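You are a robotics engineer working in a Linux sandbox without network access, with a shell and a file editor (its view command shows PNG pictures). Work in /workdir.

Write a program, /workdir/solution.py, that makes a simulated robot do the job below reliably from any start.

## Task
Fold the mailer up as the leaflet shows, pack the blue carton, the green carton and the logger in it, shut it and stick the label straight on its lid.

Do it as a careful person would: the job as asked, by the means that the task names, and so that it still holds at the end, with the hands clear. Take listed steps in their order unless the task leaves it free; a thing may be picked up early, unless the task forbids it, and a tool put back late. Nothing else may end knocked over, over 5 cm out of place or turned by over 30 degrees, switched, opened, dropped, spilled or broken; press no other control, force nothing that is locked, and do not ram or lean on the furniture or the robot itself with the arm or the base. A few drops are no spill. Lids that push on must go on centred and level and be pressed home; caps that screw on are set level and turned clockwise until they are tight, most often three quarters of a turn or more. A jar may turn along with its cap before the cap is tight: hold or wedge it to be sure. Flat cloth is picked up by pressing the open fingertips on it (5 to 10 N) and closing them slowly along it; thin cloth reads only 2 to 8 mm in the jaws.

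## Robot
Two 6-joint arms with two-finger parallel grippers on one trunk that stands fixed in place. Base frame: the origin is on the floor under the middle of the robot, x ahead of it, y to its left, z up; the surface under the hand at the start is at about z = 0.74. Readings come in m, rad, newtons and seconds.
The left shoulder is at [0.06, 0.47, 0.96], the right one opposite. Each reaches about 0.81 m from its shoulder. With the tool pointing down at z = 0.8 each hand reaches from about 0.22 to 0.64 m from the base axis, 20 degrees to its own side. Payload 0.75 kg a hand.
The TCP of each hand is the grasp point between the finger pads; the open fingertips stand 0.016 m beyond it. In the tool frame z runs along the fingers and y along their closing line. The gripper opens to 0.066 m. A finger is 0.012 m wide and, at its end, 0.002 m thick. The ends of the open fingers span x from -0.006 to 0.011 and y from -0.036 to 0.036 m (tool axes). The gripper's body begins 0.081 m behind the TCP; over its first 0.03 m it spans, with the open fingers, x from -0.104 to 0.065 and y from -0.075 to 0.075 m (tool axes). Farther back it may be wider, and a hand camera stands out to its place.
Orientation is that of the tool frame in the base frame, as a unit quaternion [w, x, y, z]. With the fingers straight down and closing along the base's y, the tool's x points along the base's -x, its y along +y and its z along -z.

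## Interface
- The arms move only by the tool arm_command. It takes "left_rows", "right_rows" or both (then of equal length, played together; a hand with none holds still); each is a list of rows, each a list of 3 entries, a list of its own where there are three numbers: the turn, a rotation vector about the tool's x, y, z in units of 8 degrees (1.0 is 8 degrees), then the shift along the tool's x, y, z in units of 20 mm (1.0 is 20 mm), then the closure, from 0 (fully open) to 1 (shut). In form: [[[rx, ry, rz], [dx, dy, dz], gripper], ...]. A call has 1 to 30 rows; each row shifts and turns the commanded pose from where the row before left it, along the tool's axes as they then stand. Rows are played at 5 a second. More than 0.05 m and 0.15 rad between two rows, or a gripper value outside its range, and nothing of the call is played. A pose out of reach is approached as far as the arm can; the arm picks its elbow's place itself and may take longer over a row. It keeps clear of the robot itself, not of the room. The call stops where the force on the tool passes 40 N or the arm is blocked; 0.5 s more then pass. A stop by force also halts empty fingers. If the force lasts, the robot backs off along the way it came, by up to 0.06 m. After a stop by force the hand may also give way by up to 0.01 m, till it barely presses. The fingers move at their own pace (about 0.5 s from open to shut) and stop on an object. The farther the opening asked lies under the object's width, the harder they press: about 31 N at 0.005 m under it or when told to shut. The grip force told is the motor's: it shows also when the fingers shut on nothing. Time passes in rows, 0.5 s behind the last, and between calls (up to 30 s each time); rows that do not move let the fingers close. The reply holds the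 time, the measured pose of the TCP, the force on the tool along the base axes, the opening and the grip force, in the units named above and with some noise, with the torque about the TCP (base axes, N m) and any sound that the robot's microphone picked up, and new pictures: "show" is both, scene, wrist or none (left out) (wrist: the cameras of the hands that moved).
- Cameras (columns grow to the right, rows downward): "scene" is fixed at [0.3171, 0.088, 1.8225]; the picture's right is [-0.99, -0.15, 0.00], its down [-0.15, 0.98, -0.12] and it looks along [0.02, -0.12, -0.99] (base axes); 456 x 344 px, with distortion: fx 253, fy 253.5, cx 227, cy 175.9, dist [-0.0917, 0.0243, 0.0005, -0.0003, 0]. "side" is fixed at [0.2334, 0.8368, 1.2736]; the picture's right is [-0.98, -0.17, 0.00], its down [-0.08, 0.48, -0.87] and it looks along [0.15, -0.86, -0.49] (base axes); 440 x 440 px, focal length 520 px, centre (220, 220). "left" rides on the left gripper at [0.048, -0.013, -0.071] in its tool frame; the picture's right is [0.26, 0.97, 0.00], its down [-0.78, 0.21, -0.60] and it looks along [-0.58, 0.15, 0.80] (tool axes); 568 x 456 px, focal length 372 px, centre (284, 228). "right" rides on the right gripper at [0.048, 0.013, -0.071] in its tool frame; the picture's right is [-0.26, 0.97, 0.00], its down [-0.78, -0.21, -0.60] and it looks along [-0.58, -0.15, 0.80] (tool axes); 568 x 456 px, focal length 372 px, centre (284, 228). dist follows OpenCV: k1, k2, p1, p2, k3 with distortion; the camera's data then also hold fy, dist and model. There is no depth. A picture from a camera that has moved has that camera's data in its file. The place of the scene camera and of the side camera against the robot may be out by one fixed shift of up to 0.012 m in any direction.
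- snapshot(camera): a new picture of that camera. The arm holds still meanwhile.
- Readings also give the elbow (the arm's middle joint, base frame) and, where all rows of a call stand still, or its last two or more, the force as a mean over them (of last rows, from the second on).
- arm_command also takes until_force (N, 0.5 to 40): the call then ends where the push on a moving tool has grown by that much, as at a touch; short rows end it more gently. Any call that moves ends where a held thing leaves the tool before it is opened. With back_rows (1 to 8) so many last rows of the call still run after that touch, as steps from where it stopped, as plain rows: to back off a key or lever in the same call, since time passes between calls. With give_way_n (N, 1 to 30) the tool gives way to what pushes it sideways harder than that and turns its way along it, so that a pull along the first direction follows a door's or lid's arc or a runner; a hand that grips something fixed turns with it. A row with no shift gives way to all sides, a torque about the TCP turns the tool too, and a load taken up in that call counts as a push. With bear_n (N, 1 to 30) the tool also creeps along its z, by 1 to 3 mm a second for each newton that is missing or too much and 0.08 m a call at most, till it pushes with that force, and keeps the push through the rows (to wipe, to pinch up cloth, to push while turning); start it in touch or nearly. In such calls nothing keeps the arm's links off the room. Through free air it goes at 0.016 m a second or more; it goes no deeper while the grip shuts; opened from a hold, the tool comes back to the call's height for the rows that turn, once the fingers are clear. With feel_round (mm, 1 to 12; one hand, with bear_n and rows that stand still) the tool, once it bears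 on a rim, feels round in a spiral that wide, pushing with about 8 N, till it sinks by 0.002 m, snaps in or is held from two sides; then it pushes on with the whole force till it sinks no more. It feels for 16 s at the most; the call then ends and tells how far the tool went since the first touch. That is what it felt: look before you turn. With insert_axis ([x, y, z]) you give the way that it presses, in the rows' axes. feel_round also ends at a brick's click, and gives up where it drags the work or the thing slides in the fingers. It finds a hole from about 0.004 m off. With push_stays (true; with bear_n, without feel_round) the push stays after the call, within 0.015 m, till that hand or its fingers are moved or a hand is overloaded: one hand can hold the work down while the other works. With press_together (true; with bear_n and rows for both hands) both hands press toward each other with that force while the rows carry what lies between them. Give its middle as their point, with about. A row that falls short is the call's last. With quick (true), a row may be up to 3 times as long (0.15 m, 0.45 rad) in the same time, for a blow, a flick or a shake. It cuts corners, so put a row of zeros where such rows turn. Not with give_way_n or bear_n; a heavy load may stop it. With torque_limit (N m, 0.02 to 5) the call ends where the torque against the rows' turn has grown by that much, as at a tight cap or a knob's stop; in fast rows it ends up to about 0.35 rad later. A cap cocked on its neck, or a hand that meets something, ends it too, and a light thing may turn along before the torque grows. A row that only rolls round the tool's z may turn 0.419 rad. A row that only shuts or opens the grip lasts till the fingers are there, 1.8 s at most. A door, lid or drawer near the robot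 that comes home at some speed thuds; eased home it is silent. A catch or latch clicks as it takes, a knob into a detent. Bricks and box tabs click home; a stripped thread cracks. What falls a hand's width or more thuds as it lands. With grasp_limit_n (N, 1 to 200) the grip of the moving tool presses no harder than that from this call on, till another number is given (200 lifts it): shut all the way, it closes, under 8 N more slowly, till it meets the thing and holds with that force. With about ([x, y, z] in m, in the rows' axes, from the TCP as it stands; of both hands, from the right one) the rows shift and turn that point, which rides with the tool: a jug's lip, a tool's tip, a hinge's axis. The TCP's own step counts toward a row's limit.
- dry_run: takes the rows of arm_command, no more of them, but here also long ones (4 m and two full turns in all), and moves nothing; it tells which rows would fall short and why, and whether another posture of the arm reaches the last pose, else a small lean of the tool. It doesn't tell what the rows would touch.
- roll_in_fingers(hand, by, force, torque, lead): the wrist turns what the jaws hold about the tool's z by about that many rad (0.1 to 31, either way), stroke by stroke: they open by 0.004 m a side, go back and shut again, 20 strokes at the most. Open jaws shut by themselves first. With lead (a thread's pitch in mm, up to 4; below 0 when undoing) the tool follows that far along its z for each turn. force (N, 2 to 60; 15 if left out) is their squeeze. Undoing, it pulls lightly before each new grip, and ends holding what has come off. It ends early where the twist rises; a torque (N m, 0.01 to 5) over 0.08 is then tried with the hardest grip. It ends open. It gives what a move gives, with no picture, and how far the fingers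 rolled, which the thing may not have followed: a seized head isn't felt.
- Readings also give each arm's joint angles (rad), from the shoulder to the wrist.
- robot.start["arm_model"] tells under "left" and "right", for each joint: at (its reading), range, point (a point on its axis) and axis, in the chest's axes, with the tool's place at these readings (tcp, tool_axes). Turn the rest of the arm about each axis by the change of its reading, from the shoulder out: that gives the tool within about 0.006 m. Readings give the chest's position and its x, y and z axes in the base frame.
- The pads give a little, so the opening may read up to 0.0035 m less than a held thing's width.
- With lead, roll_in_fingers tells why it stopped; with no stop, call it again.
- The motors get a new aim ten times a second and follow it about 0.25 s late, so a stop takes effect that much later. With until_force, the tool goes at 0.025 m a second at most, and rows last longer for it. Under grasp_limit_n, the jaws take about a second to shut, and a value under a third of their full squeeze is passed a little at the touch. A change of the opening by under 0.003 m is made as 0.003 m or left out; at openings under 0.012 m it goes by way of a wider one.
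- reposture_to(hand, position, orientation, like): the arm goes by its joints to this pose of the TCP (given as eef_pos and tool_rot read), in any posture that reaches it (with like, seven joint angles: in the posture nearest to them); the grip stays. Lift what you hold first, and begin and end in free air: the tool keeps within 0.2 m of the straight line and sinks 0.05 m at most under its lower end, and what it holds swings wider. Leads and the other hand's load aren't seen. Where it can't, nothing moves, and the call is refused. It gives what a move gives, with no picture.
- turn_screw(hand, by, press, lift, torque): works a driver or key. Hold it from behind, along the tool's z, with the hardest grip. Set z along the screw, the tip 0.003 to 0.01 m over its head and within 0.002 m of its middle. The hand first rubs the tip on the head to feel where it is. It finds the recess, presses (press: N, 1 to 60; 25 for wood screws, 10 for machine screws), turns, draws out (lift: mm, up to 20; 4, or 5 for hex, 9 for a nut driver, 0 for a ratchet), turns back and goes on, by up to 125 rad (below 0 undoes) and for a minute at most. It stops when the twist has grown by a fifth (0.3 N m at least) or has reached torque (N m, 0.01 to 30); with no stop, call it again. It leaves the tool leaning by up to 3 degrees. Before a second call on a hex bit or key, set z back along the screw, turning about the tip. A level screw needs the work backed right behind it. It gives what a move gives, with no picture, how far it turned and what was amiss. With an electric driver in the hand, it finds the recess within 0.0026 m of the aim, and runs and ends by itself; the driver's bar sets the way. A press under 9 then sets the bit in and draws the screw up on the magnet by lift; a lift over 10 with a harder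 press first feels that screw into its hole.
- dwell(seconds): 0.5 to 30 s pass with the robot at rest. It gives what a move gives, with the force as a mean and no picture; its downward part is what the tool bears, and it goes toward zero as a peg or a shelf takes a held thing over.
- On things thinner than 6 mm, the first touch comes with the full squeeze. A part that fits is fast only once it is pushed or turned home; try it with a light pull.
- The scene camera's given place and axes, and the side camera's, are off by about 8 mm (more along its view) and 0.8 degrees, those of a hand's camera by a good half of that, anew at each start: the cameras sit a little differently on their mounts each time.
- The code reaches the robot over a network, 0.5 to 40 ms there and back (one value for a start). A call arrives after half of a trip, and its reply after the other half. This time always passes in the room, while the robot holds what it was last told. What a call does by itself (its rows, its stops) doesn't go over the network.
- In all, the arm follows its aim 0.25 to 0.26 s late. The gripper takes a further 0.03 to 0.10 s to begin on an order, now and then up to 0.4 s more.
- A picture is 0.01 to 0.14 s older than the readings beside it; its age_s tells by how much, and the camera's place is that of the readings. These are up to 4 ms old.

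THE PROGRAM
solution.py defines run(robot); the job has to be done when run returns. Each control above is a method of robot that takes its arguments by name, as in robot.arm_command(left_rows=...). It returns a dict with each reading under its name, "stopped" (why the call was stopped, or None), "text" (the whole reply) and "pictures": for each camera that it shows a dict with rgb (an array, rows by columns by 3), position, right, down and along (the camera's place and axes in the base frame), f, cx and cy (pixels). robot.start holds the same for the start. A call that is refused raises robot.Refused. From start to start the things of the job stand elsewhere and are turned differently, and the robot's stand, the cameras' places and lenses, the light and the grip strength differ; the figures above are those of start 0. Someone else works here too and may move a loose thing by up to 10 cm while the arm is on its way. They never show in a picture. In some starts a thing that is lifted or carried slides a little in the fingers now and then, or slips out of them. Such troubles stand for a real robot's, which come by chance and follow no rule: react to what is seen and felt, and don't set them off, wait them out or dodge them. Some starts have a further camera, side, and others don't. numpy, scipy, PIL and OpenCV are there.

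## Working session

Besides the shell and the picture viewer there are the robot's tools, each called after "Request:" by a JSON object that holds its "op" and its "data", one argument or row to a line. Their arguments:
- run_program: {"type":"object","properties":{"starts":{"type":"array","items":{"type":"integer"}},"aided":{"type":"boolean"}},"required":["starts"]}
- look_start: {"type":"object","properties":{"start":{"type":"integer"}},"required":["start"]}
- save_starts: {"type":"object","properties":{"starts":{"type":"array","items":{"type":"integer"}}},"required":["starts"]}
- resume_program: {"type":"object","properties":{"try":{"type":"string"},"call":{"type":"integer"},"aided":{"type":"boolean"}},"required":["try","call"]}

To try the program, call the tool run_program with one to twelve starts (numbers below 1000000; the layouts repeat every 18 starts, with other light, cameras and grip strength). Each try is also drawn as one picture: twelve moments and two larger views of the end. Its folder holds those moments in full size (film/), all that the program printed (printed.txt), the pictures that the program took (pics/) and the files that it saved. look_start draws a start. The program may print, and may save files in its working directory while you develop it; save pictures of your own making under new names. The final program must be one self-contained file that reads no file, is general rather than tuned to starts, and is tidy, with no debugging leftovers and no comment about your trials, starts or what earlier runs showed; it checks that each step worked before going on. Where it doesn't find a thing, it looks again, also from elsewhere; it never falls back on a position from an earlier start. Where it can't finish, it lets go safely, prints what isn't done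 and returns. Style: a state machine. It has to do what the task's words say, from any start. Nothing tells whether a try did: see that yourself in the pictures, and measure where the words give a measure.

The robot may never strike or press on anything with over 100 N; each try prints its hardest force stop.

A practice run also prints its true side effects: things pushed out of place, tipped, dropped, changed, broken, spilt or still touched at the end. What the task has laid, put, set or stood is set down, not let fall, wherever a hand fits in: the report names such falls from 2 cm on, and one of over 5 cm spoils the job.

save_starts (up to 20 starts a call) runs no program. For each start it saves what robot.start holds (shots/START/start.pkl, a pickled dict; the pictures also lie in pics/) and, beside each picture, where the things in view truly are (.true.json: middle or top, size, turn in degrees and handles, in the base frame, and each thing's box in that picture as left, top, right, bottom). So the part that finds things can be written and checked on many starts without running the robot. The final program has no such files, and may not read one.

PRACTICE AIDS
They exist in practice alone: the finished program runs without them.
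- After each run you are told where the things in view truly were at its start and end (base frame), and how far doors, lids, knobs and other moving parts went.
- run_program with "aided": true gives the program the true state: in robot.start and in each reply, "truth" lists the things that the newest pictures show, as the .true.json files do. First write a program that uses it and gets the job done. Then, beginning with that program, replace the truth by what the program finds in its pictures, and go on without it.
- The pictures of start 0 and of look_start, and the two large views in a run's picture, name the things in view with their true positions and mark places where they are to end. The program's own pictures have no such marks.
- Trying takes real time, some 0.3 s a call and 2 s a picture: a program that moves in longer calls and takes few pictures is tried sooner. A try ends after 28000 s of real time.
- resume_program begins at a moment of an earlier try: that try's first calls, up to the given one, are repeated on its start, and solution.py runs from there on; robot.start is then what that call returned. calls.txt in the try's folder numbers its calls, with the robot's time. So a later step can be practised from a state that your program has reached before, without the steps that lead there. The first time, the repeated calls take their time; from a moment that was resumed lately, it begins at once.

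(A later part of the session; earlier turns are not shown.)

```bash
cd /workdir/dev; cat p1_base.py p2_arm.py
```

```text
"""Fold a mailer from its flat blank, pack two cartons and a logger, shut it and stick a label on its lid.

The job is a chain of states (see Job.states). For each, the robot moves the mailer to where the act is within
reach, acts, measures the result in new pictures, and repeats the act till the state's goal is seen to hold.
"""
import re
from collections import namedtuple
from functools import partial

import cv2
import numpy as np
from scipy.optimize import least_squares
from scipy.spatial.transform import Rotation

HANDS = ('left', 'right')
SIDE = {'left': 1, 'right': -1}
OTHER = {'left': 'right', 'right': 'left'}
X, Y, Z = np.eye(3)
DOWN = np.diag([-1.0, 1.0, -1.0])
TABLE = 0.74
CARD = 0.0028
OPEN = 0.066
TIP = 0.016
CELL = 0.005
FIRST_CELL = np.array([0.15, -0.6])

ITEMS = {'blue carton': (92, 44, 30), 'green carton': (82, 40, 20), 'logger': (70, 36, 18)}     # sizes in mm
BOARD = (130, 230, 8)
LABEL = (90, 60, 0.1)
FEEDER, FEEDER_AT = (118, 120, 75), (38, 0, -37.5)     # its middle as seen from the label

Thing = namedtuple('Thing', 'p R')


class Setback(Exception):
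    """An attempt at a step has to be broken off."""


class Trouble(Exception):
    """A step did not work and cannot be mended."""


# ---------------------------------------------------------------- geometry

def unit(v):
    v = np.asarray(v, float)
    return v / np.linalg.norm(v)


def from_rotvec(v):
    return cv2.Rodrigues(np.asarray(v, float))[0]


def to_rotvec(R):
    return Rotation.from_matrix(R).as_rotvec()


def from_quat(q):
    return Rotation.from_quat([q[1], q[2], q[3], q[0]]).as_matrix()


def rot(axis, degrees):
    return from_rotvec(unit(axis) * np.radians(degrees))


def frame(z, y):
    """Tool orientation with the fingers along z and the closing line as near to y as it can be."""
    z = unit(z)
    y = unit(np.asarray(y, float) - z * np.dot(y, z))
    return np.column_stack([np.cross(y, z), y, z])


def mm(*values):
    return np.array(values, float) / 1000


def cos_sin(degrees):
    return np.cos(np.radians(degrees)), np.sin(np.radians(degrees))


def origin(place):
    """The point on the table under a place, which is (x, y, yaw in degrees)."""
    return np.array([place[0], place[1], TABLE])


def apart(a, b):
    """How far the mailer's walls move between two places."""
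    return np.hypot(*(a - b)[:2]) + 0.1 * np.radians(abs(a[2] - b[2]))


def sample(image, pixels, outside=None, interpolation=cv2.INTER_LINEAR):
    shape = pixels.shape[:-1]
    grid = pixels.reshape(-1, shape[-1], 2).astype(np.float32)
    border = dict(borderMode=cv2.BORDER_REPLICATE) if outside is None else dict(borderValue=outside)
    return cv2.remap(image, grid[..., 0], grid[..., 1], interpolation, **border).reshape(*shape, *image.shape[2:])


# ---------------------------------------------------------------- the blank

def make_blank():
    """Each panel's parent, a point and the axis of its crease, and its outline on the flat blank.

    The mailer's frame has u toward the lid, v to the left and its origin under the middle of the floor.
    """
    def mirrored(half):
        return half + [(u, -v) for u, v in reversed(half)]

    panels = {
        'floor': (None, (0, 0), (0, 1), mirrored([(-54, 95.8), (54, 95.8)])),
        'front': ('floor', (-54, 0), (0, 1),
                  mirrored([(-54, 92.4), (-108.8, 92.4), (-108.8, 12), (-101, 8.5), (-98, 3)])),
        'back': ('floor', (54, 0), (0, -1), mirrored([(54, 92.4), (108.9, 92.4)])),
        'lid': ('back', (108.9, 0), (0, -1), mirrored([(108.9, 84.4), (214.3, 84.4)])),
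        'tuck': ('lid', (214.3, 0), (0, -1),
                 mirrored([(214.3, 80), (240, 80), (249, 78), (256, 73), (261, 66), (263, 58)]))}
    ear = [(56.8, 92.4), (56.8, 138), (61, 142), (91, 142), (105.3, 118), (107, 92.4)]
    wing = [(112, 84.4), (114, 93), (121, 104), (137, 119), (156.5, 130), (191, 130), (207, 84.4)]
    inner = [(51, 157.4), (48.5, 210.6), (38, 210.6), (36.5, 213.4), (20, 213.4), (18.5, 210.6)]
    for side, s in SIDE.items():
        for name, parent, v, outline in (
                ('back ear', 'back', 92.4, ear),
                ('front ear', 'front', 92.4, [(-u, v) for u, v in ear]),
                ('wing', 'lid', 84.4, wing),
                ('outer', 'floor', 95.8, [(-55, 95.8), (55, 95.8), (55, 150.8), (-55, 150.8)]),
                ('top', side + ' outer', 150.8, [(-51, 150.8), (51, 150.8), (51, 157.4), (-51, 157.4)]),
                ('inner', side + ' top', 157.4, inner + [(-u, v) for u, v in reversed(inner)])):
            panels[side + ' ' + name] = (parent, (0, s * v), (s, 0), [(u, s * v) for u, v in outline])
    half = CARD * 500
    return {name: (parent, mm(*point, half), np.array([*axis, 0.0]), np.array([mm(u, v, half) for u, v in outline]))
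            for name, (parent, point, axis, outline) in panels.items()}


BLANK = make_blank()


def panel_poses(angles):
    """Turn and shift that take each panel from the flat blank to its place, for crease angles in degrees."""
    poses = {'floor': (np.eye(3), np.zeros(3))}
    for name, (parent, point, axis, _) in BLANK.items():
        if parent:
            R, t = poses[parent]
            fold = from_rotvec(axis * np.radians(angles.get(name, 0.0)))
            poses[name] = (R @ fold, t + R @ (point - fold @ point))
    return poses


def rolled(angles, hand):
    return angles[hand + ' outer'] > 80 and angles[hand + ' top'] + angles[hand + ' inner'] > 165


def owner(points):
    """The number of the panel that covers each point of the flat blank, or -1."""
    return sample(OWNERS, (points[..., None, :2] + 0.3) * 2000, -1, cv2.INTER_NEAREST)[..., 0]


def make_edges(step=0.005):
    """A map of the flat blank, and points round each panel: its number, place, outward direction, and whether it is a cut."""
    owners, edges = np.full((1200, 1200), -1, np.float32), []
    for k, (_, _, _, outline) in enumerate(BLANK.values()):
        cv2.fillPoly(owners, [np.round((outline[:, :2] + 0.3) * 2000).astype(np.int32)], k)
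        ahead = np.roll(outline, -1, 0)
        sense = np.sign(np.cross(outline, ahead)[:, 2].sum())
        for a, b in zip(outline, ahead):
            count = max(1, round(np.linalg.norm(b - a) / step))
            edges += [(k, a + (b - a) * (i + 0.5) / count, np.cross(unit(b - a), Z) * sense) for i in range(count)]
    return owners, *map(np.array, zip(*edges))


OWNERS, EDGE_PANELS, EDGE_POINTS, EDGE_OUTWARD = make_edges()
EDGE_CUT = owner(EDGE_POINTS + 0.0009 * EDGE_OUTWARD) < 0


def folded(angles, panels=EDGE_PANELS, points=EDGE_POINTS):
    """Where points of the flat blank are on the folded mailer."""
    R, t = map(np.array, zip(*panel_poses(angles).values()))
    return (R[panels] @ points[..., None])[..., 0] + t[panels]


# ---------------------------------------------------------------- the arms

JOINTS = [0, 1, 3, 4, 5, 6]
FRICTION = mm(2.2, 1.5, 7.2, 1.8, 2.8, 1.8)     # rad by which a joint trails its command
LOADED = mm(0.0, 1.65, 0.0, 0.0, 0.0, 0.0)      # more of that for each N m of the arm's weight
SAG = mm(0.0, 2.2, 2.0, 4.0, 2.5, 1.0)          # rad by which a joint yields to each N m of that weight
STIFFNESS = np.array([80.0, 250, 200, 70, 60, 12])     # N m for each rad
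PLAY = np.radians([0.03, 0.03, 0.03, 0.12, 0.12, 0.2])     # what the calibration leaves unexplained
NO_PUSH = np.zeros(3)

Pose = namedtuple('Pose', 'p R opening push', defaults=[NO_PUSH])


class Arm:
    """Kinematics of one arm, its calibration, and an estimate of the command that it holds."""

    def __init__(self, start, hand):
        model, chest = start['arm_model'][hand], np.array(start['chest position'])
        self.hand = hand
        self.at = np.array(model['at'])[JOINTS]
        self.range = np.array(model['range'])[JOINTS]
        self.points = np.array(model['point'])[JOINTS] + chest
        self.axes = np.array([unit(model['axis'][i]) for i in JOINTS])
        self.tcp = np.array(model['tcp']) + chest
        self.tool = Rotation.from_matrix(np.array(model['tool_axes']).T).as_matrix()
        self.offset, self.shift = np.zeros(6), np.zeros(3)
        along = unit([-0.578, SIDE[hand] * 0.153, 0.8016])
        right = unit(np.cross(along, Z))
        self.mount = (np.column_stack([right, np.cross(along, right), along]), mm(48, -SIDE[hand] * 12.7, -72))
        self.read(start)
        self.restart()
        self.opening = self.width

    def chain(self, q):
        R, t, points, axes = np.eye(3), np.zeros(3), [], []
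        for point, axis, angle in zip(self.points, self.axes, q - self.at):
            points.append(R @ point + t)
            axes.append(R @ axis)
            turn = from_rotvec(axis * angle)
            t = t + R @ (point - turn @ point)
            R = R @ turn
        return R @ self.tcp + t, R @ self.tool, np.array(points), np.array(axes)

    def solve(self, p, R, q):
        """Joint angles near q that give the pose, and by how much they miss it."""
        for _ in range(60):
            p0, R0, points, axes = self.chain(q)
            error = np.r_[p - p0, 0.2 * to_rotvec(R @ R0.T)]
            if np.linalg.norm(error) < 2e-5:
                break
            J = np.vstack([np.cross(axes, p0 - points).T, 0.2 * axes.T])
            step = J.T @ np.linalg.solve(J @ J.T + 1e-5 * np.eye(6), error)
            q = np.clip(q + step * min(1.0, 0.3 / np.abs(step).max()), self.range[:, 0], self.range[:, 1])
        return q, np.linalg.norm(error)

    def posture(self, p, R):
        """Joint angles, elbow up, for any number of poses, and the distance from the shoulder to the wrist."""
        upper, lower, hand = 0.3059, 0.3, 0.2
        reach = p - hand * R[..., 2] - self.points[1]
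        span = np.linalg.norm(reach, axis=-1)
        level = np.hypot(reach[..., 0], reach[..., 1])
        out = reach * [1, 1, 0] / level[..., None]
        rise = np.arctan2(reach[..., 2],
                          level) + np.arccos(np.clip((upper ** 2 + span ** 2 - lower ** 2) / (2 * upper * span), -1, 1))
        bend = np.arccos(np.clip((span ** 2 - upper ** 2 - lower ** 2) / (2 * upper * lower), -1, 1))
        forearm = out * np.cos(rise - bend)[..., None] + Z * np.sin(rise - bend)[..., None]
        axis = np.cross(forearm, R[..., 2])

        def turn(a, b, about):
            return -SIDE[self.hand] * np.arctan2((np.cross(a, b) * about).sum(-1), (a * b).sum(-1))

        return np.stack([turn(X, out, Z), 1.3734 - rise, bend + 0.1974, turn(np.cross(Z, out), axis, forearm),
                         np.arccos((forearm * R[..., 2]).sum(-1)), turn(axis, R[..., 1], R[..., 2])], -1), span

    def strain(self, p, R):
        """How near poses are to what the arm can do: under 0 is at ease, 1 is at a limit."""
        q, span = self.posture(p, R)
        return np.max([(span - 0.568) / 0.022, (0.19 - span) / 0.04, (0.42 - q[..., 4]) / 0.16,
                       (q[..., 4] - 2.0) / 0.15,
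                       (np.abs(q[..., 3]) - 2.5) / 0.35, (np.abs(q[..., 5]) - 2.75) / 0.2], 0)

    def raised(self, p, R, height):
        """The position lifted to the height, and drawn toward the shoulder as far as that takes."""
        p = np.array([p[0], p[1], max(p[2], height)])
        while self.posture(p, R)[1] > 0.58:
            p -= 0.003 * unit((p - 0.2 * R[:, 2] - self.points[1]) * [1, 1, 0])
        return p

    def softness(self, q):
        """How far each joint sags, and how far it trails."""
        p, R, points, axes = self.chain(q)
        weights = ((1, 7.8, (points[1] + 2 * points[2]) / 3), (2, 7.4, (points[2] + points[4]) / 2),
                   (5, 8.8, 0.6 * points[4] + 0.4 * p - 0.01 * R[:, 0]))
        load = sum(w * np.cross(axes, c - points)[:, 2] * (np.arange(6) <= last) for last, w, c in weights)
        return SAG * load, FRICTION + LOADED * np.abs(load)

    def restart(self):
        """After a stop, the command lies where the arm is."""
        self.aim, self.wound, self.command = self.q, self.q, self.q + self.softness(self.q)[0]
        self.lean, self.push, self.trust, self.planted = np.zeros(6), NO_PUSH, 0, False

    def read(self, reply):
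        hand = self.hand
        self.q = self.solve(reply[hand + '_eef_pos'] + self.shift, from_quat(reply[hand + '_tool_rot']),
                            np.array(reply[hand + '_joint angles'])[JOINTS])[0]
        self.width = reply[hand + '_gripper_width']
        self.force = np.array(reply[hand + '_wrist_force'])

    def adjust(self, offset, shift, mount):
        """Take over a calibration: the joints' offsets, a shift of the whole arm and the camera's mount."""
        self.offset, self.mount = offset, mount
        self.shift, self.points, self.tcp = self.shift + shift, self.points + shift, self.tcp + shift

    def pose(self):
        """Where the tool truly is."""
        return self.chain(self.q + self.offset)[:2]

    def aimed(self):
        """Where the tool was last sent."""
        return self.chain(self.aim + self.offset)[:2]

    def burden(self):
        """The force that the tool exerts beyond its planned push, to judge by how far it lags."""
        p, R, points, axes = self.chain(self.aim + self.offset)
        J = np.cross(axes, p + TIP * R[:, 2] - points).T
        return np.linalg.solve(J / STIFFNESS @ J.T, J @ (self.aim - self.q))

    def camera(self, q):
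        p, R = self.chain(q + self.offset)[:2]
        return R @ self.mount[0], p + R @ self.mount[1]

    def settle(self, before):
        """After a move through free air, the joints' friction tells where the command must lie."""
        sag, friction = self.softness(self.q)
        self.trust += 1
        lag = self.command - sag - self.q
        sliding = (np.abs(self.q - before) > 0.002) & (np.abs(self.lean) > 0.9)
        lag += max(0.3, 1 / self.trust) * (np.where(sliding, self.lean * friction,
                                                    np.clip(lag, -friction, friction)) - lag)
        self.command = self.q + sag + lag

    def rows(self, poses):
        """Rows that take the true tool through the poses, led ahead by the joints' friction, sag and push."""
        q, wound, lean, command, rows, plan = self.aim, self.wound, self.lean, self.command, [], []
        p0, R0 = self.chain(command)[:2]
        for p, R, opening, push in poses:
            q, miss = self.solve(p, R, q + self.offset)
            if miss > 0.002:
                raise Setback(f'the {self.hand} hand cannot reach {np.round(p, 3)}')
            points, axes = self.chain(q)[2:]
            q = q - self.offset
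            goal = q + np.cross(axes, p + TIP * R[:, 2] - points) @ push / STIFFNESS
            wound, lean = goal, lean if self.planted else np.clip(lean + (goal - wound) / 0.0008, -1, 1)
            sag, friction = self.softness(q)
            ahead = wound + lean * friction + sag
            p1, R1 = self.chain(ahead)[:2]
            excess = max(1.0, np.linalg.norm(p1 - p0) / 0.046, np.linalg.norm(to_rotvec(R0.T @ R1)) / 0.14)
            command = command + (ahead - command) / excess
            p1, R1 = self.chain(command)[:2]
            rows.append([(to_rotvec(R0.T @ R1) / np.radians(8)).tolist(), (R0.T @ (p1 - p0) / 0.02).tolist(),
                         float(np.clip(1 - opening / OPEN, 0, 1))])
            plan.append((q, wound, command, lean, push))
            p0, R0 = p1, R1
        return rows, plan


class Body:
    """Both arms and the cameras."""

    def __init__(self, robot):
        self.robot = robot
        self.arms = {hand: Arm(robot.start, hand) for hand in HANDS}
        self.fixed = {name: camera_pose(picture) for name, picture in robot.start['pictures'].items()
                      if name not in HANDS}
        self.reply, self.clicks = robot.start, 0
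        self.loads = {}     # for a hand that carries something, the pose in which it took it

    def listen(self, reply):
        self.clicks += sum(line.count('click') for line in reply.get('text', '').splitlines()
                           if line.startswith('heard'))
        return reply

    def take(self, reply):
        self.reply = self.listen(reply)
        for arm in self.arms.values():
            arm.read(reply)

    def move(self, ways, step=0.025, turn=0.11, touching=False, rest=0, **options):
        """Take the hands, in step, through their waypoints: position, orientation, opening and, if any, push."""
        poses = {hand: [] for hand in ways}
        now = {hand: (*self.arms[hand].aimed(), self.arms[hand].opening, self.arms[hand].push) for hand in ways}
        for k in range(max(len(way) for way in ways.values())):
            goal = {hand: [a if b is None else b for a, b in zip(now[hand], (*way[min(k, len(way) - 1)], NO_PUSH))]
                    for hand, way in ways.items()}
            turns = {hand: to_rotvec(goal[hand][1] @ now[hand][1].T) for hand in ways}
            count = max(1, *(int(np.ceil(max(np.linalg.norm(goal[hand][0] - now[hand][0]) / step,
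                                             np.linalg.norm(goal[hand][3] - now[hand][3]) / 4,
                                             np.linalg.norm(turns[hand]) / turn) - 0.1)) for hand in ways))
            for hand in ways:
                (p0, R0, w0, f0), (p1, _, w1, f1) = now[hand], goal[hand]
                poses[hand] += [(p0 + (p1 - p0) * t, from_rotvec(turns[hand] * t) @ R0, w0 + (w1 - w0) * t,
                                 f0 + (f1 - f0) * t)
                                for t in np.arange(1, count + 1) / count]
            now = goal
        return self.play({hand: way + way[-1:] * rest for hand, way in poses.items()}, touching, options)

    def travel(self, goals, height):
        """Take the hands up to the height, over to their goals by the joints, and down."""
        ways = {}
        for hand, goal in goals.items():
            arm = self.arms[hand]
            p, R = arm.aimed()
            start = arm.solve(arm.raised(p, R, height), R, arm.aim + arm.offset)[0]
            above = arm.raised(goal.p, goal.R, height)
            end = arm.solve(above, goal.R, arm.posture(above, goal.R)[0])[0]
            way = [arm.chain(start + (end - start) * t)[:2] for t in np.linspace(0, 1, 9)]
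            ways[hand] = [Pose(arm.raised(p, R, height - 0.01), R, arm.opening if k == 0 else goal.opening)
                          for k, (p, R) in enumerate(way)] + [goal]
        return self.move(ways, step=0.03, turn=0.12)

    def play(self, poses, touching, options):
        """Send one row for each pose; go on where a call only ended because a flap gave way between the jaws."""
        while poses:
            plans = {hand: self.arms[hand].rows(way[:30]) for hand, way in poses.items()}
            before = {hand: self.arms[hand].q for hand in poses}
            try:
                self.take(self.robot.arm_command(**{hand + '_rows': plan[0] for hand, plan in plans.items()},
                                                 show='none', **options))
            except self.robot.Refused as refusal:
                raise Setback(f'a move was refused: {refusal}')
            stopped = self.reply['stopped']
            done = min(30, *(len(way) for way in poses.values()))
            gave = re.search(r'row (\d+).*held thing left', self.reply['text']) if touching or not self.loads else None
            if gave:
                done = min(done, int(gave[1]))
            for hand, way in poses.items():
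                arm = self.arms[hand]
                arm.aim, arm.wound, arm.command, arm.lean, arm.push = plans[hand][1][done - 1]
                arm.last, arm.opening = way[done - 1], way[done - 1][2]
            if stopped or 'out of reach' in self.reply['text']:
                pressing = {hand: [arm.last] * 2 for hand, arm in self.arms.items() if arm.planted}
                for hand in HANDS if stopped else poses:
                    self.arms[hand].restart()
                if not gave or (pressing and not self.play(pressing, False, {})):
                    return False
                for hand in pressing:
                    self.arms[hand].planted = True
                done -= done > 1
            elif not touching and done == max(len(way) for way in poses.values()):
                for hand in poses:
                    if not self.arms[hand].push.any():
                        self.arms[hand].settle(before[hand])
            poses = {hand: way[done:] for hand, way in poses.items() if way[done:]}
        return True

    def look(self, name):
        """A new picture, with the camera's calibrated pose."""
        picture = prepare(self.listen(self.robot.snapshot(camera=name))['pictures'][name])
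        picture['name'] = name
        if name in HANDS:
            picture['q'] = self.arms[name].q
        picture['pose'] = self.arms[name].camera(picture['q']) if name in HANDS else self.fixed[name]
        return picture
```

```bash
cd /workdir/dev; cat p3_see.py
```

```text
# ---------------------------------------------------------------- seeing

def camera_pose(picture):
    return np.column_stack([picture['right'], picture['down'], picture['along']]), np.array(picture['position'], float)


def project(picture, pose, points):
    """Pixels of points, for a camera whose axes and place are given in the points' frame."""
    local = (points - pose[1]) @ pose[0]
    depth = np.maximum(local[..., 2], 0.01)
    x, y = local[..., 0] / depth, local[..., 1] / depth
    if 'dist' in picture:
        k1, k2, p1, p2, k3 = picture['dist']
        r = np.minimum(x * x + y * y, 2.0)
        x, y = x * k + 2 * p1 * x * y + p2 * (r + 2 * x * x), y * k + p1 * (r + 2 * y * y) + 2 * p2 * x * y
    return np.stack([picture['f'] * x + picture['cx'], picture.get('fy', picture['f']) * y + picture['cy']], -1) - 0.5


def paint(picture, outlines):
    """A mask of the picture's size that is 1 inside any of the outlines, which are in pixels."""
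    mask = np.zeros(picture['red'].shape, np.uint8)
    for outline in outlines:
        cv2.fillPoly(mask, [np.round(np.clip(outline, -4000, 4000) * 8).astype(np.int32)], 1, shift=3)
    return mask


def prepare(picture):
    """Add the smoothed colours, the masks of the card, the table top and all else that is bright, and the cut edges."""
    smooth = cv2.GaussianBlur(picture['rgb'].astype(np.float32), (0, 0), 0.8)
    r, g, b = cv2.split(smooth)
    greenish = (g - r) / (g + r + 8)
    card = (greenish > 0.14) & (b > 0.5 * g) & (b < 1.15 * g)
    table = (g > 70) & (g > 0.93 * r) & (greenish < 0.14) & (b < 0.85 * g)
    bare = (g > 0.55 * np.percentile(g, 90)) & (greenish < 0.12)
    ridge = cv2.morphologyEx(-greenish, cv2.MORPH_TOPHAT, np.ones((7, 7)))
    return dict(picture, smooth=smooth, red=r, card=card.astype(np.float32), table=table.astype(np.float32),
                bare=bare.astype(np.float32), ridge=ridge,
                near_ridge=np.clip(cv2.dilate(ridge, np.ones((3, 3))) / 0.1 - 0.9, -0.4, 0.6))


def seen_from(place, pose):
    """A camera's pose in the frame of a thing that lies on the table at place = (x, y, yaw)."""
    R = rot(Z, place[2])
    return R.T @ pose[0], R.T @ (pose[1] - [place[0], place[1], TABLE])


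def nudged(pose, shift, degrees):
    return from_rotvec(np.radians(degrees)) @ pose[0], pose[1] + shift


Edges = namedtuple('Edges', 'panels flat pixels normals cut')


def hidden(points, eye, angles):
    """Which points lie behind a panel."""
    R, t = map(np.array, zip(*panel_poses(angles).values()))
    a, b = (eye - t[:, None]) @ R, (points - t[:, None]) @ R
    share = (a[..., 2] - CARD / 2) / (a[..., 2] - b[..., 2] + 1e-9)
    crossed = owner(a + np.clip(share, 0, 1)[..., None] * (b - a)) == np.arange(len(R))[:, None]
    return (crossed & (share > 0) & (np.abs(b[..., 2] - CARD / 2) > 0.001) & (share < 1)).any(0)


def edges_in_view(picture, pose, angles):
    """The mailer's mask in a picture, and the points on its silhouette and on the cut edges that show inside it."""
    steps = np.array([0 * EDGE_OUTWARD, EDGE_OUTWARD, np.cross(Z, EDGE_OUTWARD), 0 * EDGE_OUTWARD + Z])
    points = folded(angles, points=EDGE_POINTS + 1e-4 * steps)
    pixels = project(picture, pose, points)
    (outward, along, upward), pixels = (pixels[1:] - pixels[0]) * CARD / 1e-4, pixels[0]
    mask = paint(picture, np.split(pixels, np.flatnonzero(np.diff(EDGE_PANELS)) + 1))
    normals = along[:, ::-1] * [-1, 1] / (np.linalg.norm(along, axis=1, keepdims=True) + 1e-12)
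    normals *= np.sign((normals * outward).sum(1, keepdims=True))
    thickness = (normals * upward).sum(1)
    shown = (pixels > 4).all(1) & (pixels < np.array(mask.shape[::-1])
                                   - 5).all(1) & ((points[0] - pose[1]) @ pose[0][:, 2] > 0.03)
    outer = sample(mask, pixels[:, None] + normals[:, None] * np.array([[3], [5], [9]])).max(1) == 0
    cut = EDGE_CUT & ~outer & (np.abs(thickness) > 0.9) & (((points[1] - points[0]) * (pose[1] - points[0])).sum(1) > 0)
    keep = shown & (outer | cut & ~hidden(points[0], pose[1], angles))
    face = 0.5 * (np.sign(thickness) * outer)[:, None]
    return mask, Edges(*(part[keep] for part in (EDGE_PANELS, EDGE_POINTS + CARD * face * Z, pixels + face * upward,
                                                 normals, cut)))


def find_edges(picture, edges, reach):
    """Distance along each normal to the step from card to background, or to the cut edge, and whether there is one."""
    if not len(edges.cut):
        return np.zeros(0), np.zeros(0, bool)
    offsets = np.arange(-reach - 8, reach + 8.1, 0.5)
    lines = edges.pixels[:, None] + edges.normals[:, None] * offsets[:, None]
    red, card, ridge, ground = (sample(image, lines) for image in (
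        picture['red'], picture['card'], picture['ridge'], picture['table'] + picture['bare']))
    k = np.arange(16, len(offsets) - 16)
    rise = (red[:, k + 2] - red[:, k - 2]) / (red[:, k + 2] + red[:, k - 2] + 200)
    inside = np.maximum.reduce([card[:, k - 6], card[:, k - 11], card[:, k - 16]]) > 0.5
    beyond = np.maximum(card[:, k + 8], card[:, k + 14]) > 0.5
    cut = edges.cut[:, None]
    response = np.where(cut, (ridge[:, k - 2] + ridge[:, k] + ridge[:, k + 2]) / 3, rise)
    valid = inside & np.where(cut, beyond & (response > 0.06), (ground[:, k + 6] > 0.5) & (rise > 0.03))
    score = response * valid * (1 - 0.5 * (offsets[k] / (reach + 1)) ** 2)
    i, j = np.arange(len(lines)), np.clip(score.argmax(1), 1, len(k) - 2)
    a, b, c = response[i, j - 1], response[i, j], response[i, j + 1]
    return offsets[k][j] + 0.5 * np.clip(0.5 * (a - c) / np.minimum(a - 2 * b + c, -1e-6), -1, 1), score[i, j] > 0


def matched_edges(picture, pose, angles, reach):
    """The edge points that are found within reach, with the pixels where they are found."""
    edges = edges_in_view(picture, pose, angles)[1]
    shift, good = find_edges(picture, edges, reach)
    return Edges(*(part[good] for part in edges._replace(pixels=edges.pixels + edges.normals * shift[:, None])))


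def edge_errors(picture, pose, angles, edges):
    return ((project(picture, pose, folded(angles, edges.panels, edges.flat)) - edges.pixels) * edges.normals).sum(1)


def robust_step(misfit, x, reach):
    """One step toward the least misfit, which is in pixels; x is in units of its own expected spread."""
    r = misfit(x)
    J = np.stack([(misfit(x + 1e-3 * e) - r) / 1e-3 for e in np.eye(len(x))], 1)
    step = np.zeros(len(x))
    for scale in (reach, reach / 2, reach / 3, reach / 4):
        weight = 1 / (1 + ((r + J @ step) / max(scale, 1.5)) ** 2) ** 2 / max(2.0, reach / 2) ** 2
        step = -np.linalg.solve(J.T @ (J * weight[:, None]) + np.eye(len(x)), J.T @ (weight * r) + x)
    return x + step


def fit_edges(pictures, model, size, reaches):
    """Fit the mailer to the pictures; model(x) gives the cameras' poses in the mailer's frame and the crease angles."""
    x = np.zeros(size)
    for reach in reaches:
        poses, angles = model(x)
        matches = [matched_edges(picture, pose, angles, reach) for picture, pose in zip(pictures, poses)]
        panels, flat = np.concatenate([edges.panels for edges in matches]), np.vstack([edges.flat for edges in matches])
        ends = np.cumsum([len(edges.cut) for edges in matches])[:-1]

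        def misfit(x):
            poses, angles = model(x)
            return np.concatenate([((project(picture, pose, points) - edges.pixels) * edges.normals).sum(1)
                                   for picture, pose, edges, points
                                   in zip(pictures, poses, matches, np.split(folded(angles, panels, flat), ends))])

        x = robust_step(misfit, x, reach)
    return x


def match_shape(picture, evidence, height, parts, yaws, step=0.004):
    """Where a shape, painted from outlines with weights, fits best on the evidence at a height, and its mean evidence there."""
    xs, ys = np.arange(-0.1, 0.9, step), np.arange(-0.75, 0.75, step)
    pixels = project(picture, picture['pose'],
                     np.stack(np.meshgrid(xs, ys, [TABLE + height], indexing='ij'), -1)[:, :, 0])
    view = sample(evidence.astype(np.float32), pixels, 0)
    half = int(max(np.linalg.norm(outline, axis=1).max() for outline, _ in parts) / step) + 2
    best = (-np.inf, None)
    for yaw in yaws:
        shape = np.zeros((2 * half + 1,) * 2, np.float32)
        for outline, weight in parts:
            cv2.fillPoly(shape, [np.round(((outline @ rot(Z, yaw).T)[:, 1::-1] / step + half) * 8).astype(np.int32)],
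                         weight, shift=3)
        score = cv2.matchTemplate(view, shape, cv2.TM_CCORR) / np.abs(shape).sum()
        i, j = np.unravel_index(score.argmax(), score.shape)
        if score[i, j] > best[0]:
            best = (score[i, j], np.array([xs[i + half], ys[j + half], yaw]))
    return best[::-1]


def find_flat_blank(picture):
    """Place of the flat blank in a picture from above, and how well it fits there, from -1 to 1."""
    outlines = [panel[3] for panel in BLANK.values()]
    margins = [outline + 0.02 * np.array([*cos_sin(angle), 0]) for outline in outlines for angle in range(0, 360, 45)]
    return match_shape(picture, picture['card'] - picture['table'], CARD,
                       [(outline, -1) for outline in margins] + [(outline, 1) for outline in outlines],
                       range(-60, 61, 3))


def align_camera(picture, place):
    """The flat blank's edge points, as found in the picture of an uncalibrated camera."""
    pose = seen_from(place, picture['pose'])
    edges = edges_in_view(picture, pose, {})[1]
    if len(edges.cut) < 20:
        return edges
    turns = np.stack(np.meshgrid(*[np.arange(-6, 6.1, 1.0)] * 2, np.arange(-6, 6.1, 2.0)),
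                     -1).reshape(-1, 3) @ pose[0].T
    pixels = np.array([project(picture, nudged(pose, 0, turn), edges.flat) for turn in turns])
    evidence = picture['card'] - picture['table']
    score = sum(sample(evidence, pixels - d * edges.normals, 0) - sample(evidence, pixels + d * edges.normals, 0)
                for d in (4, 9))
    pose = nudged(pose, 0, turns[score.sum(1).argmax()])
    x = fit_edges([picture], lambda x: ([nudged(pose, x[:3] * 0.015, x[3:] * 3)], {}), 6, (20, 14, 9, 5, 3))
    pose = nudged(pose, x[:3] * 0.015, x[3:] * 3)
    edges = matched_edges(picture, pose, {}, 3)
    good = (np.abs(edge_errors(picture, pose, {}, edges)) < 1.5) & ~edges.cut
    return Edges(*(part[good] for part in edges))


def fingertip_outline():
    points, directions = [], []
    for s in (-1, 1):
        a, b, c, d = np.array([mm(7.5, 34, 18.5), mm(-2.9, 34, 18.5), mm(-13.5, 36.9, -11.5),
                               mm(13.2, 49.6, -11.5)]) * [1, s, 1]
        for start, end, count in ((d, a + mm(0, s * 1.2, 0), 14), (a, b, 8), (b, c, 14)):
            points.append(start + (end - start) * np.linspace(0.12, 0.88, count)[:, None])
            directions.append(np.tile((end - start) * s, (count, 1)))
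    return np.vstack(points), np.vstack(directions)


def find_fingertips(arm, pictures):
    """The open fingers stay dark in all pictures: their outline tells how the camera sits on the hand."""
    picture = pictures[0]
    bright = np.max([p['smooth'][..., 1] for p in pictures], 0)
    R, p = arm.mount
    points, directions = fingertip_outline()

    def outline(shift):
        pixels = project(picture, (R, p + shift), points)
        along = project(picture, (R, p + shift), points + 1e-3 * directions) - pixels
        return pixels, along[:, ::-1] * [-1, 1] / np.linalg.norm(along, axis=1, keepdims=True)

    shifts = np.stack(np.meshgrid(*[np.arange(-0.0165, 0.017, 0.0015)] * 3), -1).reshape(-1, 3)
    pixels, normals = project(picture, (R, p), points - shifts[:, None]), outline(0)[1]
    level = np.log(bright + 30)
    shift = shifts[np.clip(sample(level, pixels + 4 * normals) - sample(level, pixels - 4 * normals), -0.4,
                           0.4).mean(1).argmax()]
    for reach in (10, 6, 3):
        pixels, normals = outline(shift)
        offsets = np.arange(-reach, reach + 0.1, 0.25)
        lines = pixels[:, None] + normals[:, None] * offsets[:, None]
        rise = sample(bright, lines + normals[:, None]) - sample(bright, lines - normals[:, None])
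        targets, normals = pixels + normals * offsets[rise.argmax(1)][:, None], normals * (rise.max(1, keepdims=True) > 10)
        shift = least_squares(lambda s: ((outline(s)[0] - targets) * normals).sum(1), shift, loss='soft_l1',
                              x_scale=0.001).x
    return shift


def calibrate(body, pictures, place):
    """Calibrate the arms and the cameras on pictures of the flat blank, and return its place."""
    matches = [(picture, align_camera(picture, place)) for picture in pictures]
    matches = [match for match in matches if len(match[1].cut) > 55]
    if any(sum(match[0]['name'] == hand for match in matches) < 4 for hand in HANDS):
        raise Setback('the blank was not seen well enough')
    mounts = {hand: nudged(arm.mount, find_fingertips(arm, [p for p in pictures if p['name'] == hand]), np.zeros(3))
              for hand, arm in body.arms.items()}

    middle = {hand: mm(450, SIDE[hand] * 300, 900) for hand in HANDS}     # where the readings are truest
    postures = {hand: arm.posture(middle[hand], DOWN)[0] for hand, arm in body.arms.items()}

    def unpack(x):
        arms = {}
        for (hand, arm), part in zip(body.arms.items(), x[3:33].reshape(2, 15)):
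            offset = np.radians([0.8, 0.4, 0.4, 2.2, 1.8, 2.5]) * part[:6]
            shift = mm(2, 2.7, 1.2) * part[6:9] + middle[hand] - arm.chain(postures[hand] + offset)[0]
            arms[hand] = (offset, shift, nudged(mounts[hand], 0.0007 * part[9:12], 0.4 * part[12:]))
        return arms

    def cameras(x):
        arms, poses = unpack(x), []
        for (picture, _), part in zip(matches, x[33:].reshape(-1, 6)):
            if picture['name'] in HANDS:
                offset, shift, mount = arms[picture['name']]
                p, R = body.arms[picture['name']].chain(picture['q'] + offset + PLAY * part)[:2]
                poses.append((R @ mount[0], p + shift + R @ mount[1]))
            else:
                poses.append(nudged(picture['pose'], 0.008 * part[:3], 0.8 * part[3:]))
        return place + x[:3] * [0.02, 0.02, 3], poses

    def misfit(x):
        where, poses = cameras(x)
        return np.concatenate([x] + [((project(picture, seen_from(where, pose), edges.flat)
                                       - edges.pixels) * edges.normals).sum(1)
                                     for (picture, edges), pose in zip(matches, poses)])

    x = least_squares(misfit, np.zeros(33 + 6 * len(matches)), max_nfev=7).x
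    where, poses = cameras(x)
    for hand, calibration in unpack(x).items():
        body.arms[hand].adjust(*calibration)
    body.fixed.update({match[0]['name']: pose for match, pose in zip(matches, poses) if match[0]['name'] not in HANDS})
    return where


def fit_mailer(pictures, place, angles, creases, reaches):
    """Refine the mailer's place, the angles of these creases and the cameras' poses."""
    count = 3 + len(creases)

    def unpack(x):
        return place + x[:3] * [0.01, 0.01, 4], {**angles, **{name: angles[name] + 5 * d
                                                              for name, d in zip(creases, x[3:])}}

    def model(x):
        where, bent = unpack(x)
        return [seen_from(where, nudged(picture['pose'], part[:3] * 0.001,
                                        part[3:] * (0.2 if picture['name'] in HANDS else 0.03)))
                for picture, part in zip(pictures, x[count:].reshape(-1, 6))], bent

    x = fit_edges(pictures, model, count + 6 * len(pictures), reaches)
    return *unpack(x), model(x)[0]


def likeness(pictures, poses, angles):
    """How well the mailer, folded so, explains the pictures: card inside its outline, and cut edges where it has them."""
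    score = 0
    for picture, pose in zip(pictures, poses):
        mask, edges = edges_in_view(picture, pose, angles)
        score += cv2.sumElems((picture['card'] - picture['bare']) * mask)[0]
        if edges.cut.any():
            score += 15 * sample(picture['near_ridge'], edges.pixels[None, edges.cut]).sum()
    return score


def mismatch(pictures, poses, angles):
    """The share of the mailer's outline that the pictures contradict."""
    wrong = right = 0
    for picture, pose in zip(pictures, poses):
        edges = edges_in_view(picture, pose, angles)[1]
        if not edges.cut.all():
            scale = 0.005 * picture['f'] / np.linalg.norm(pose[1]) + 1
            inner, outer = (sample(picture['card'] - picture['bare'],
                                   (edges.pixels + d * edges.normals)[None, ~edges.cut], 0)
                            for d in (-scale, scale))
            wrong += ((inner < -0.5) & (outer < -0.5) | (outer > 0.5)).sum()
            right += ((inner > 0.5) & (outer < -0.5)).sum()
    return (wrong + 3) / (wrong + right + 3)


def search_mailer(pictures, place, angles):
    """The place within 0.16 m where most of the mailer falls on card in the pictures."""
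    points = folded(angles, EDGE_PANELS[::6], (EDGE_POINTS - 0.005 * EDGE_OUTWARD)[::6])
    shifts = np.stack(np.meshgrid(*[np.arange(-0.16, 0.161, 0.01)] * 2, [0]), -1).reshape(-1, 3)
    places = shifts + place + np.arange(-48, 49, 6)[:, None, None] * Z
    scores = [sum(sample(picture['card'] - 2 * picture['bare'],
                         project(picture, picture['pose'], (origin(place) + shifts)[:, None] + points @ rot(Z, yaw).T),
                         0).sum(1)
                  for picture in pictures) for yaw in places[:, 0, 2]]
    return places.reshape(-1, 3)[np.argmax(scores)]


def loose_creases(angles):
    """The creases that are free to give a little, and whose angles the pictures show."""
    held = {'lid', 'tuck', 'left wing', 'right wing'} if angles['lid'] > 80 else set()
    for hand in HANDS:
        parts = ('top', 'inner', 'outer', 'front ear', 'back ear')
        held |= {f'{hand} {part}'
                 for part in parts[:5 if rolled(angles, hand) else 2 if angles[hand + ' outer'] > 20 else 1]}
    return [name for name in angles if name not in held]


def find_mailer(pictures, place, angles, outcomes):
    """The mailer's place and crease angles, and the mismatch that remains.

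    outcomes lists the changes that the last act may have made to the angles, the intended one first.
    """
    def refine(place, start):
        start = {**angles, **start}
        place, start, poses = fit_mailer(pictures, place, start,
                                         [name for name in loose_creases(start) if name in outcomes[0]], (20, 12, 6))
        tried = [start] + [{**rest, **outcome} for rest in (angles, start) for outcome in outcomes[1:]]
        best = max(tried, key=lambda bent: likeness(pictures, poses, bent) + 150 * (bent is start))
        place, best, poses = fit_mailer(pictures, place, best, loose_creases(best), (9, 5, 3, 3))
        return place, best, mismatch(pictures, poses, best), likeness(pictures, poses, best)

    fits = [refine(place, outcomes[0])]
    if fits[0][2] > 0.06:
        fits += [refine(start, guess) for guess in ([outcomes[0], {}] if outcomes[0] else [{}])
                 for start in (place, search_mailer(pictures, place, {**angles, **guess}))]
    return max(fits, key=lambda fit: fit[3])[:3]


def colour_of(picture, name):
    """How much each pixel looks like a thing: over 0.5 is its own colour."""
    r, g, b = cv2.split(picture['smooth'])
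    if name == 'label':
        level = np.median(r[picture['table'] > 0]) if picture['table'].any() else 150
        return cv2.morphologyEx(np.minimum(r / level, 1.5) * (r > 0.97 * g) / 2, cv2.MORPH_CLOSE, np.ones((5, 5)))
    own = {'blue carton': b > 1.12 * np.maximum(g, 1.5 * r) + 6, 'green carton': g > 1.8 * np.maximum(r, b) + 10,
           'logger': r > 1.55 * np.maximum(g, 2 * b) + 15}[name]
    return cv2.GaussianBlur(own.astype(np.float32), (0, 0), 0.8)


def corners(size, centre=(0, 0, 0)):
    """The corners of a box, from millimetres; the first four go round its top."""
    return mm(*centre) + mm(*size) / 2 * [(a, b, c) for c in (1, -1) for a, b in ((1, 1), (1, -1), (-1, -1), (-1, 1))]


def fit_box(pictures, name, size, thing, shifts, turns, reaches=(24, 14, 8, 5, 3)):
    """Fit a box's outline to a thing's colour, and tell the share of its outline in view that is found.

    shifts (mm) and turns (degrees) say how far it may lie from the given pose, along and about its own axes.
    """
    def points_of(x, points):
        p, R = model(x)
        return points @ R.T + p

    def model(x):
        return Thing(thing.p + thing.R @ (x[:3] * mm(*shifts)), thing.R @ from_rotvec(np.radians(x[3:] * turns)))

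    x, box, colours = np.zeros(6), corners(size), [colour_of(picture, name) for picture in pictures]
    for reach in reaches:
        matches, count = [], 0
        for picture, colour in zip(pictures, colours):
            hull = box[cv2.convexHull(project(picture, picture['pose'], points_of(x, box)).astype(np.float32),
                                      returnPoints=False)[:, 0]]
            points = np.vstack([np.linspace(a, b, 2 + int(np.linalg.norm(b - a) / 0.003))[1:-1]
                                for a, b in zip(hull, np.roll(hull, -1, 0))])
            along = np.vstack([np.tile(b - a, (int(np.linalg.norm(b - a) / 0.003), 1))
                               for a, b in zip(hull, np.roll(hull, -1, 0))])
            pixels, ahead = project(picture, picture['pose'], points_of(x, np.array([points, points + 1e-3 * along])))
            normals = (ahead - pixels)[:, ::-1] * [1, -1] / (np.linalg.norm(ahead - pixels, axis=1,
                                                                            keepdims=True) + 1e-12)
            offsets = np.arange(-reach - 2, reach + 2.1, 0.5)
            profile = sample(colour, pixels[:, None] + normals[:, None] * offsets[:, None], 0)
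            drop = (profile[:, 2:-6]
                    - profile[:, 6:-2]) * (profile[:, :-8] > 0.53) * (1 - 0.4 * (offsets[4:-4] / reach) ** 2)
            targets = pixels + normals * offsets[4:-4][drop.argmax(1), None]
            in_view = (targets > 3).all(1) & (targets < np.array(colour.shape[::-1]) - 4).all(1)
            good = in_view & (drop.max(1) > 0.2)
            matches.append((picture, points[good], targets[good], normals[good]))
            count += max(in_view.sum(), 0.6 * len(points))

        def misfit(x):
            return np.concatenate([((project(picture, picture['pose'], points_of(x, points))
                                     - targets) * normals).sum(1)
                                   for picture, points, targets, normals in matches])

        x = robust_step(misfit, robust_step(misfit, x, reach), reach)
    return model(x), (np.abs(misfit(x)) < 1.5).sum() / count


def find_item(picture, name):
    """An item's pose, length, width and height as it lies, or None; only a near view tells that it lies on its side."""
    length, width, height = ITEMS[name]
    doubt, fits = 0.1 if picture['pose'][1][2] < TABLE + 0.24 else 1, []
    for size in ((length, width, height), (length, height, width)):
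        place, score = match_shape(picture, colour_of(picture, name), (BOARD[2] + 0.8 * size[2]) / 1000,
                                   [(corners((length + 6, size[1] + 6, 0))[:4], 1)], range(0, 180, 6), 0.003)
        if score > 0.04:
            guess = Thing(origin(place) + mm(0, 0, BOARD[2] + size[2] / 2), rot(Z, place[2]))
            item, share = fit_box([picture], name, np.subtract(size, 0.4), guess, (15, 15, 3), (0, 0, 10))
            if share > 0.4:
                fits.append((share - doubt * (size[2] != height), (item, size)))
    return max(fits, key=lambda fit: fit[0], default=(0, None))[1]


def find_label(picture):
    """The pose of the label on its feeder, with x away from its free end, which faces the robot, or None."""
    brightness = colour_of(picture, 'label') - 0.6 * (picture['smooth'][..., 1] < 0.5 * np.percentile(picture['smooth'][..., 1], 80))
    place, score = match_shape(picture, brightness, FEEDER[2] / 1000,
                               [(corners(FEEDER, FEEDER_AT)[:4], -0.5), (corners(LABEL)[:4], 1)], range(-84, 85, 6))
    label, share = fit_box([picture], 'label', LABEL, Thing(origin(place) + mm(0, 0, FEEDER[2]), rot(Z, place[2])),
                           (10, 10, 1), (0, 0, 8), (12, 8, 5, 3))
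    return (label, LABEL) if score > 0.2 and share > 0.6 else None


def shows_inside(pictures, place, name):
    """Whether an item's colour shows through the mailer's open top."""
    rim = corners((105, 176, 0), (0, 0, 57))[:4]
    return sum((colour_of(picture, name) * paint(picture,
                                                 [project(picture, seen_from(place, picture['pose']), rim)])).sum()
               for picture in pictures) > 150


def table_cells(height=0.0):
    xs, ys = FIRST_CELL[0] + CELL * np.arange(140), FIRST_CELL[1] + CELL * np.arange(240)
    return np.stack(np.meshgrid(xs, ys, [TABLE + height], indexing='ij'), -1)[:, :, 0]


def find_taken(pictures, middle):
    """The cells of the table that no picture shows as bare top or as card, and those of the board round the middle item."""
    cells = table_cells()
    free = cells[..., 0] < 0.255
    for picture in pictures:
        bare = cv2.morphologyEx(picture['card'] + picture['table'], cv2.MORPH_CLOSE, np.ones((3, 3)))
        seen = sample(bare, project(picture, picture['pose'], cells), 0) > 0.5
        free |= cv2.morphologyEx(seen.astype(np.uint8), cv2.MORPH_OPEN,
                                 cv2.getStructuringElement(cv2.MORPH_ELLIPSE, (15, 15))) > 0
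    board = (np.abs((cells - middle.p) @ middle.R)[..., :2] < mm(*BOARD[:2]) / 2).all(-1)
    return board | (cv2.morphologyEx((~free).astype(np.uint8), cv2.MORPH_OPEN, np.ones((5, 5))) > 0)
```

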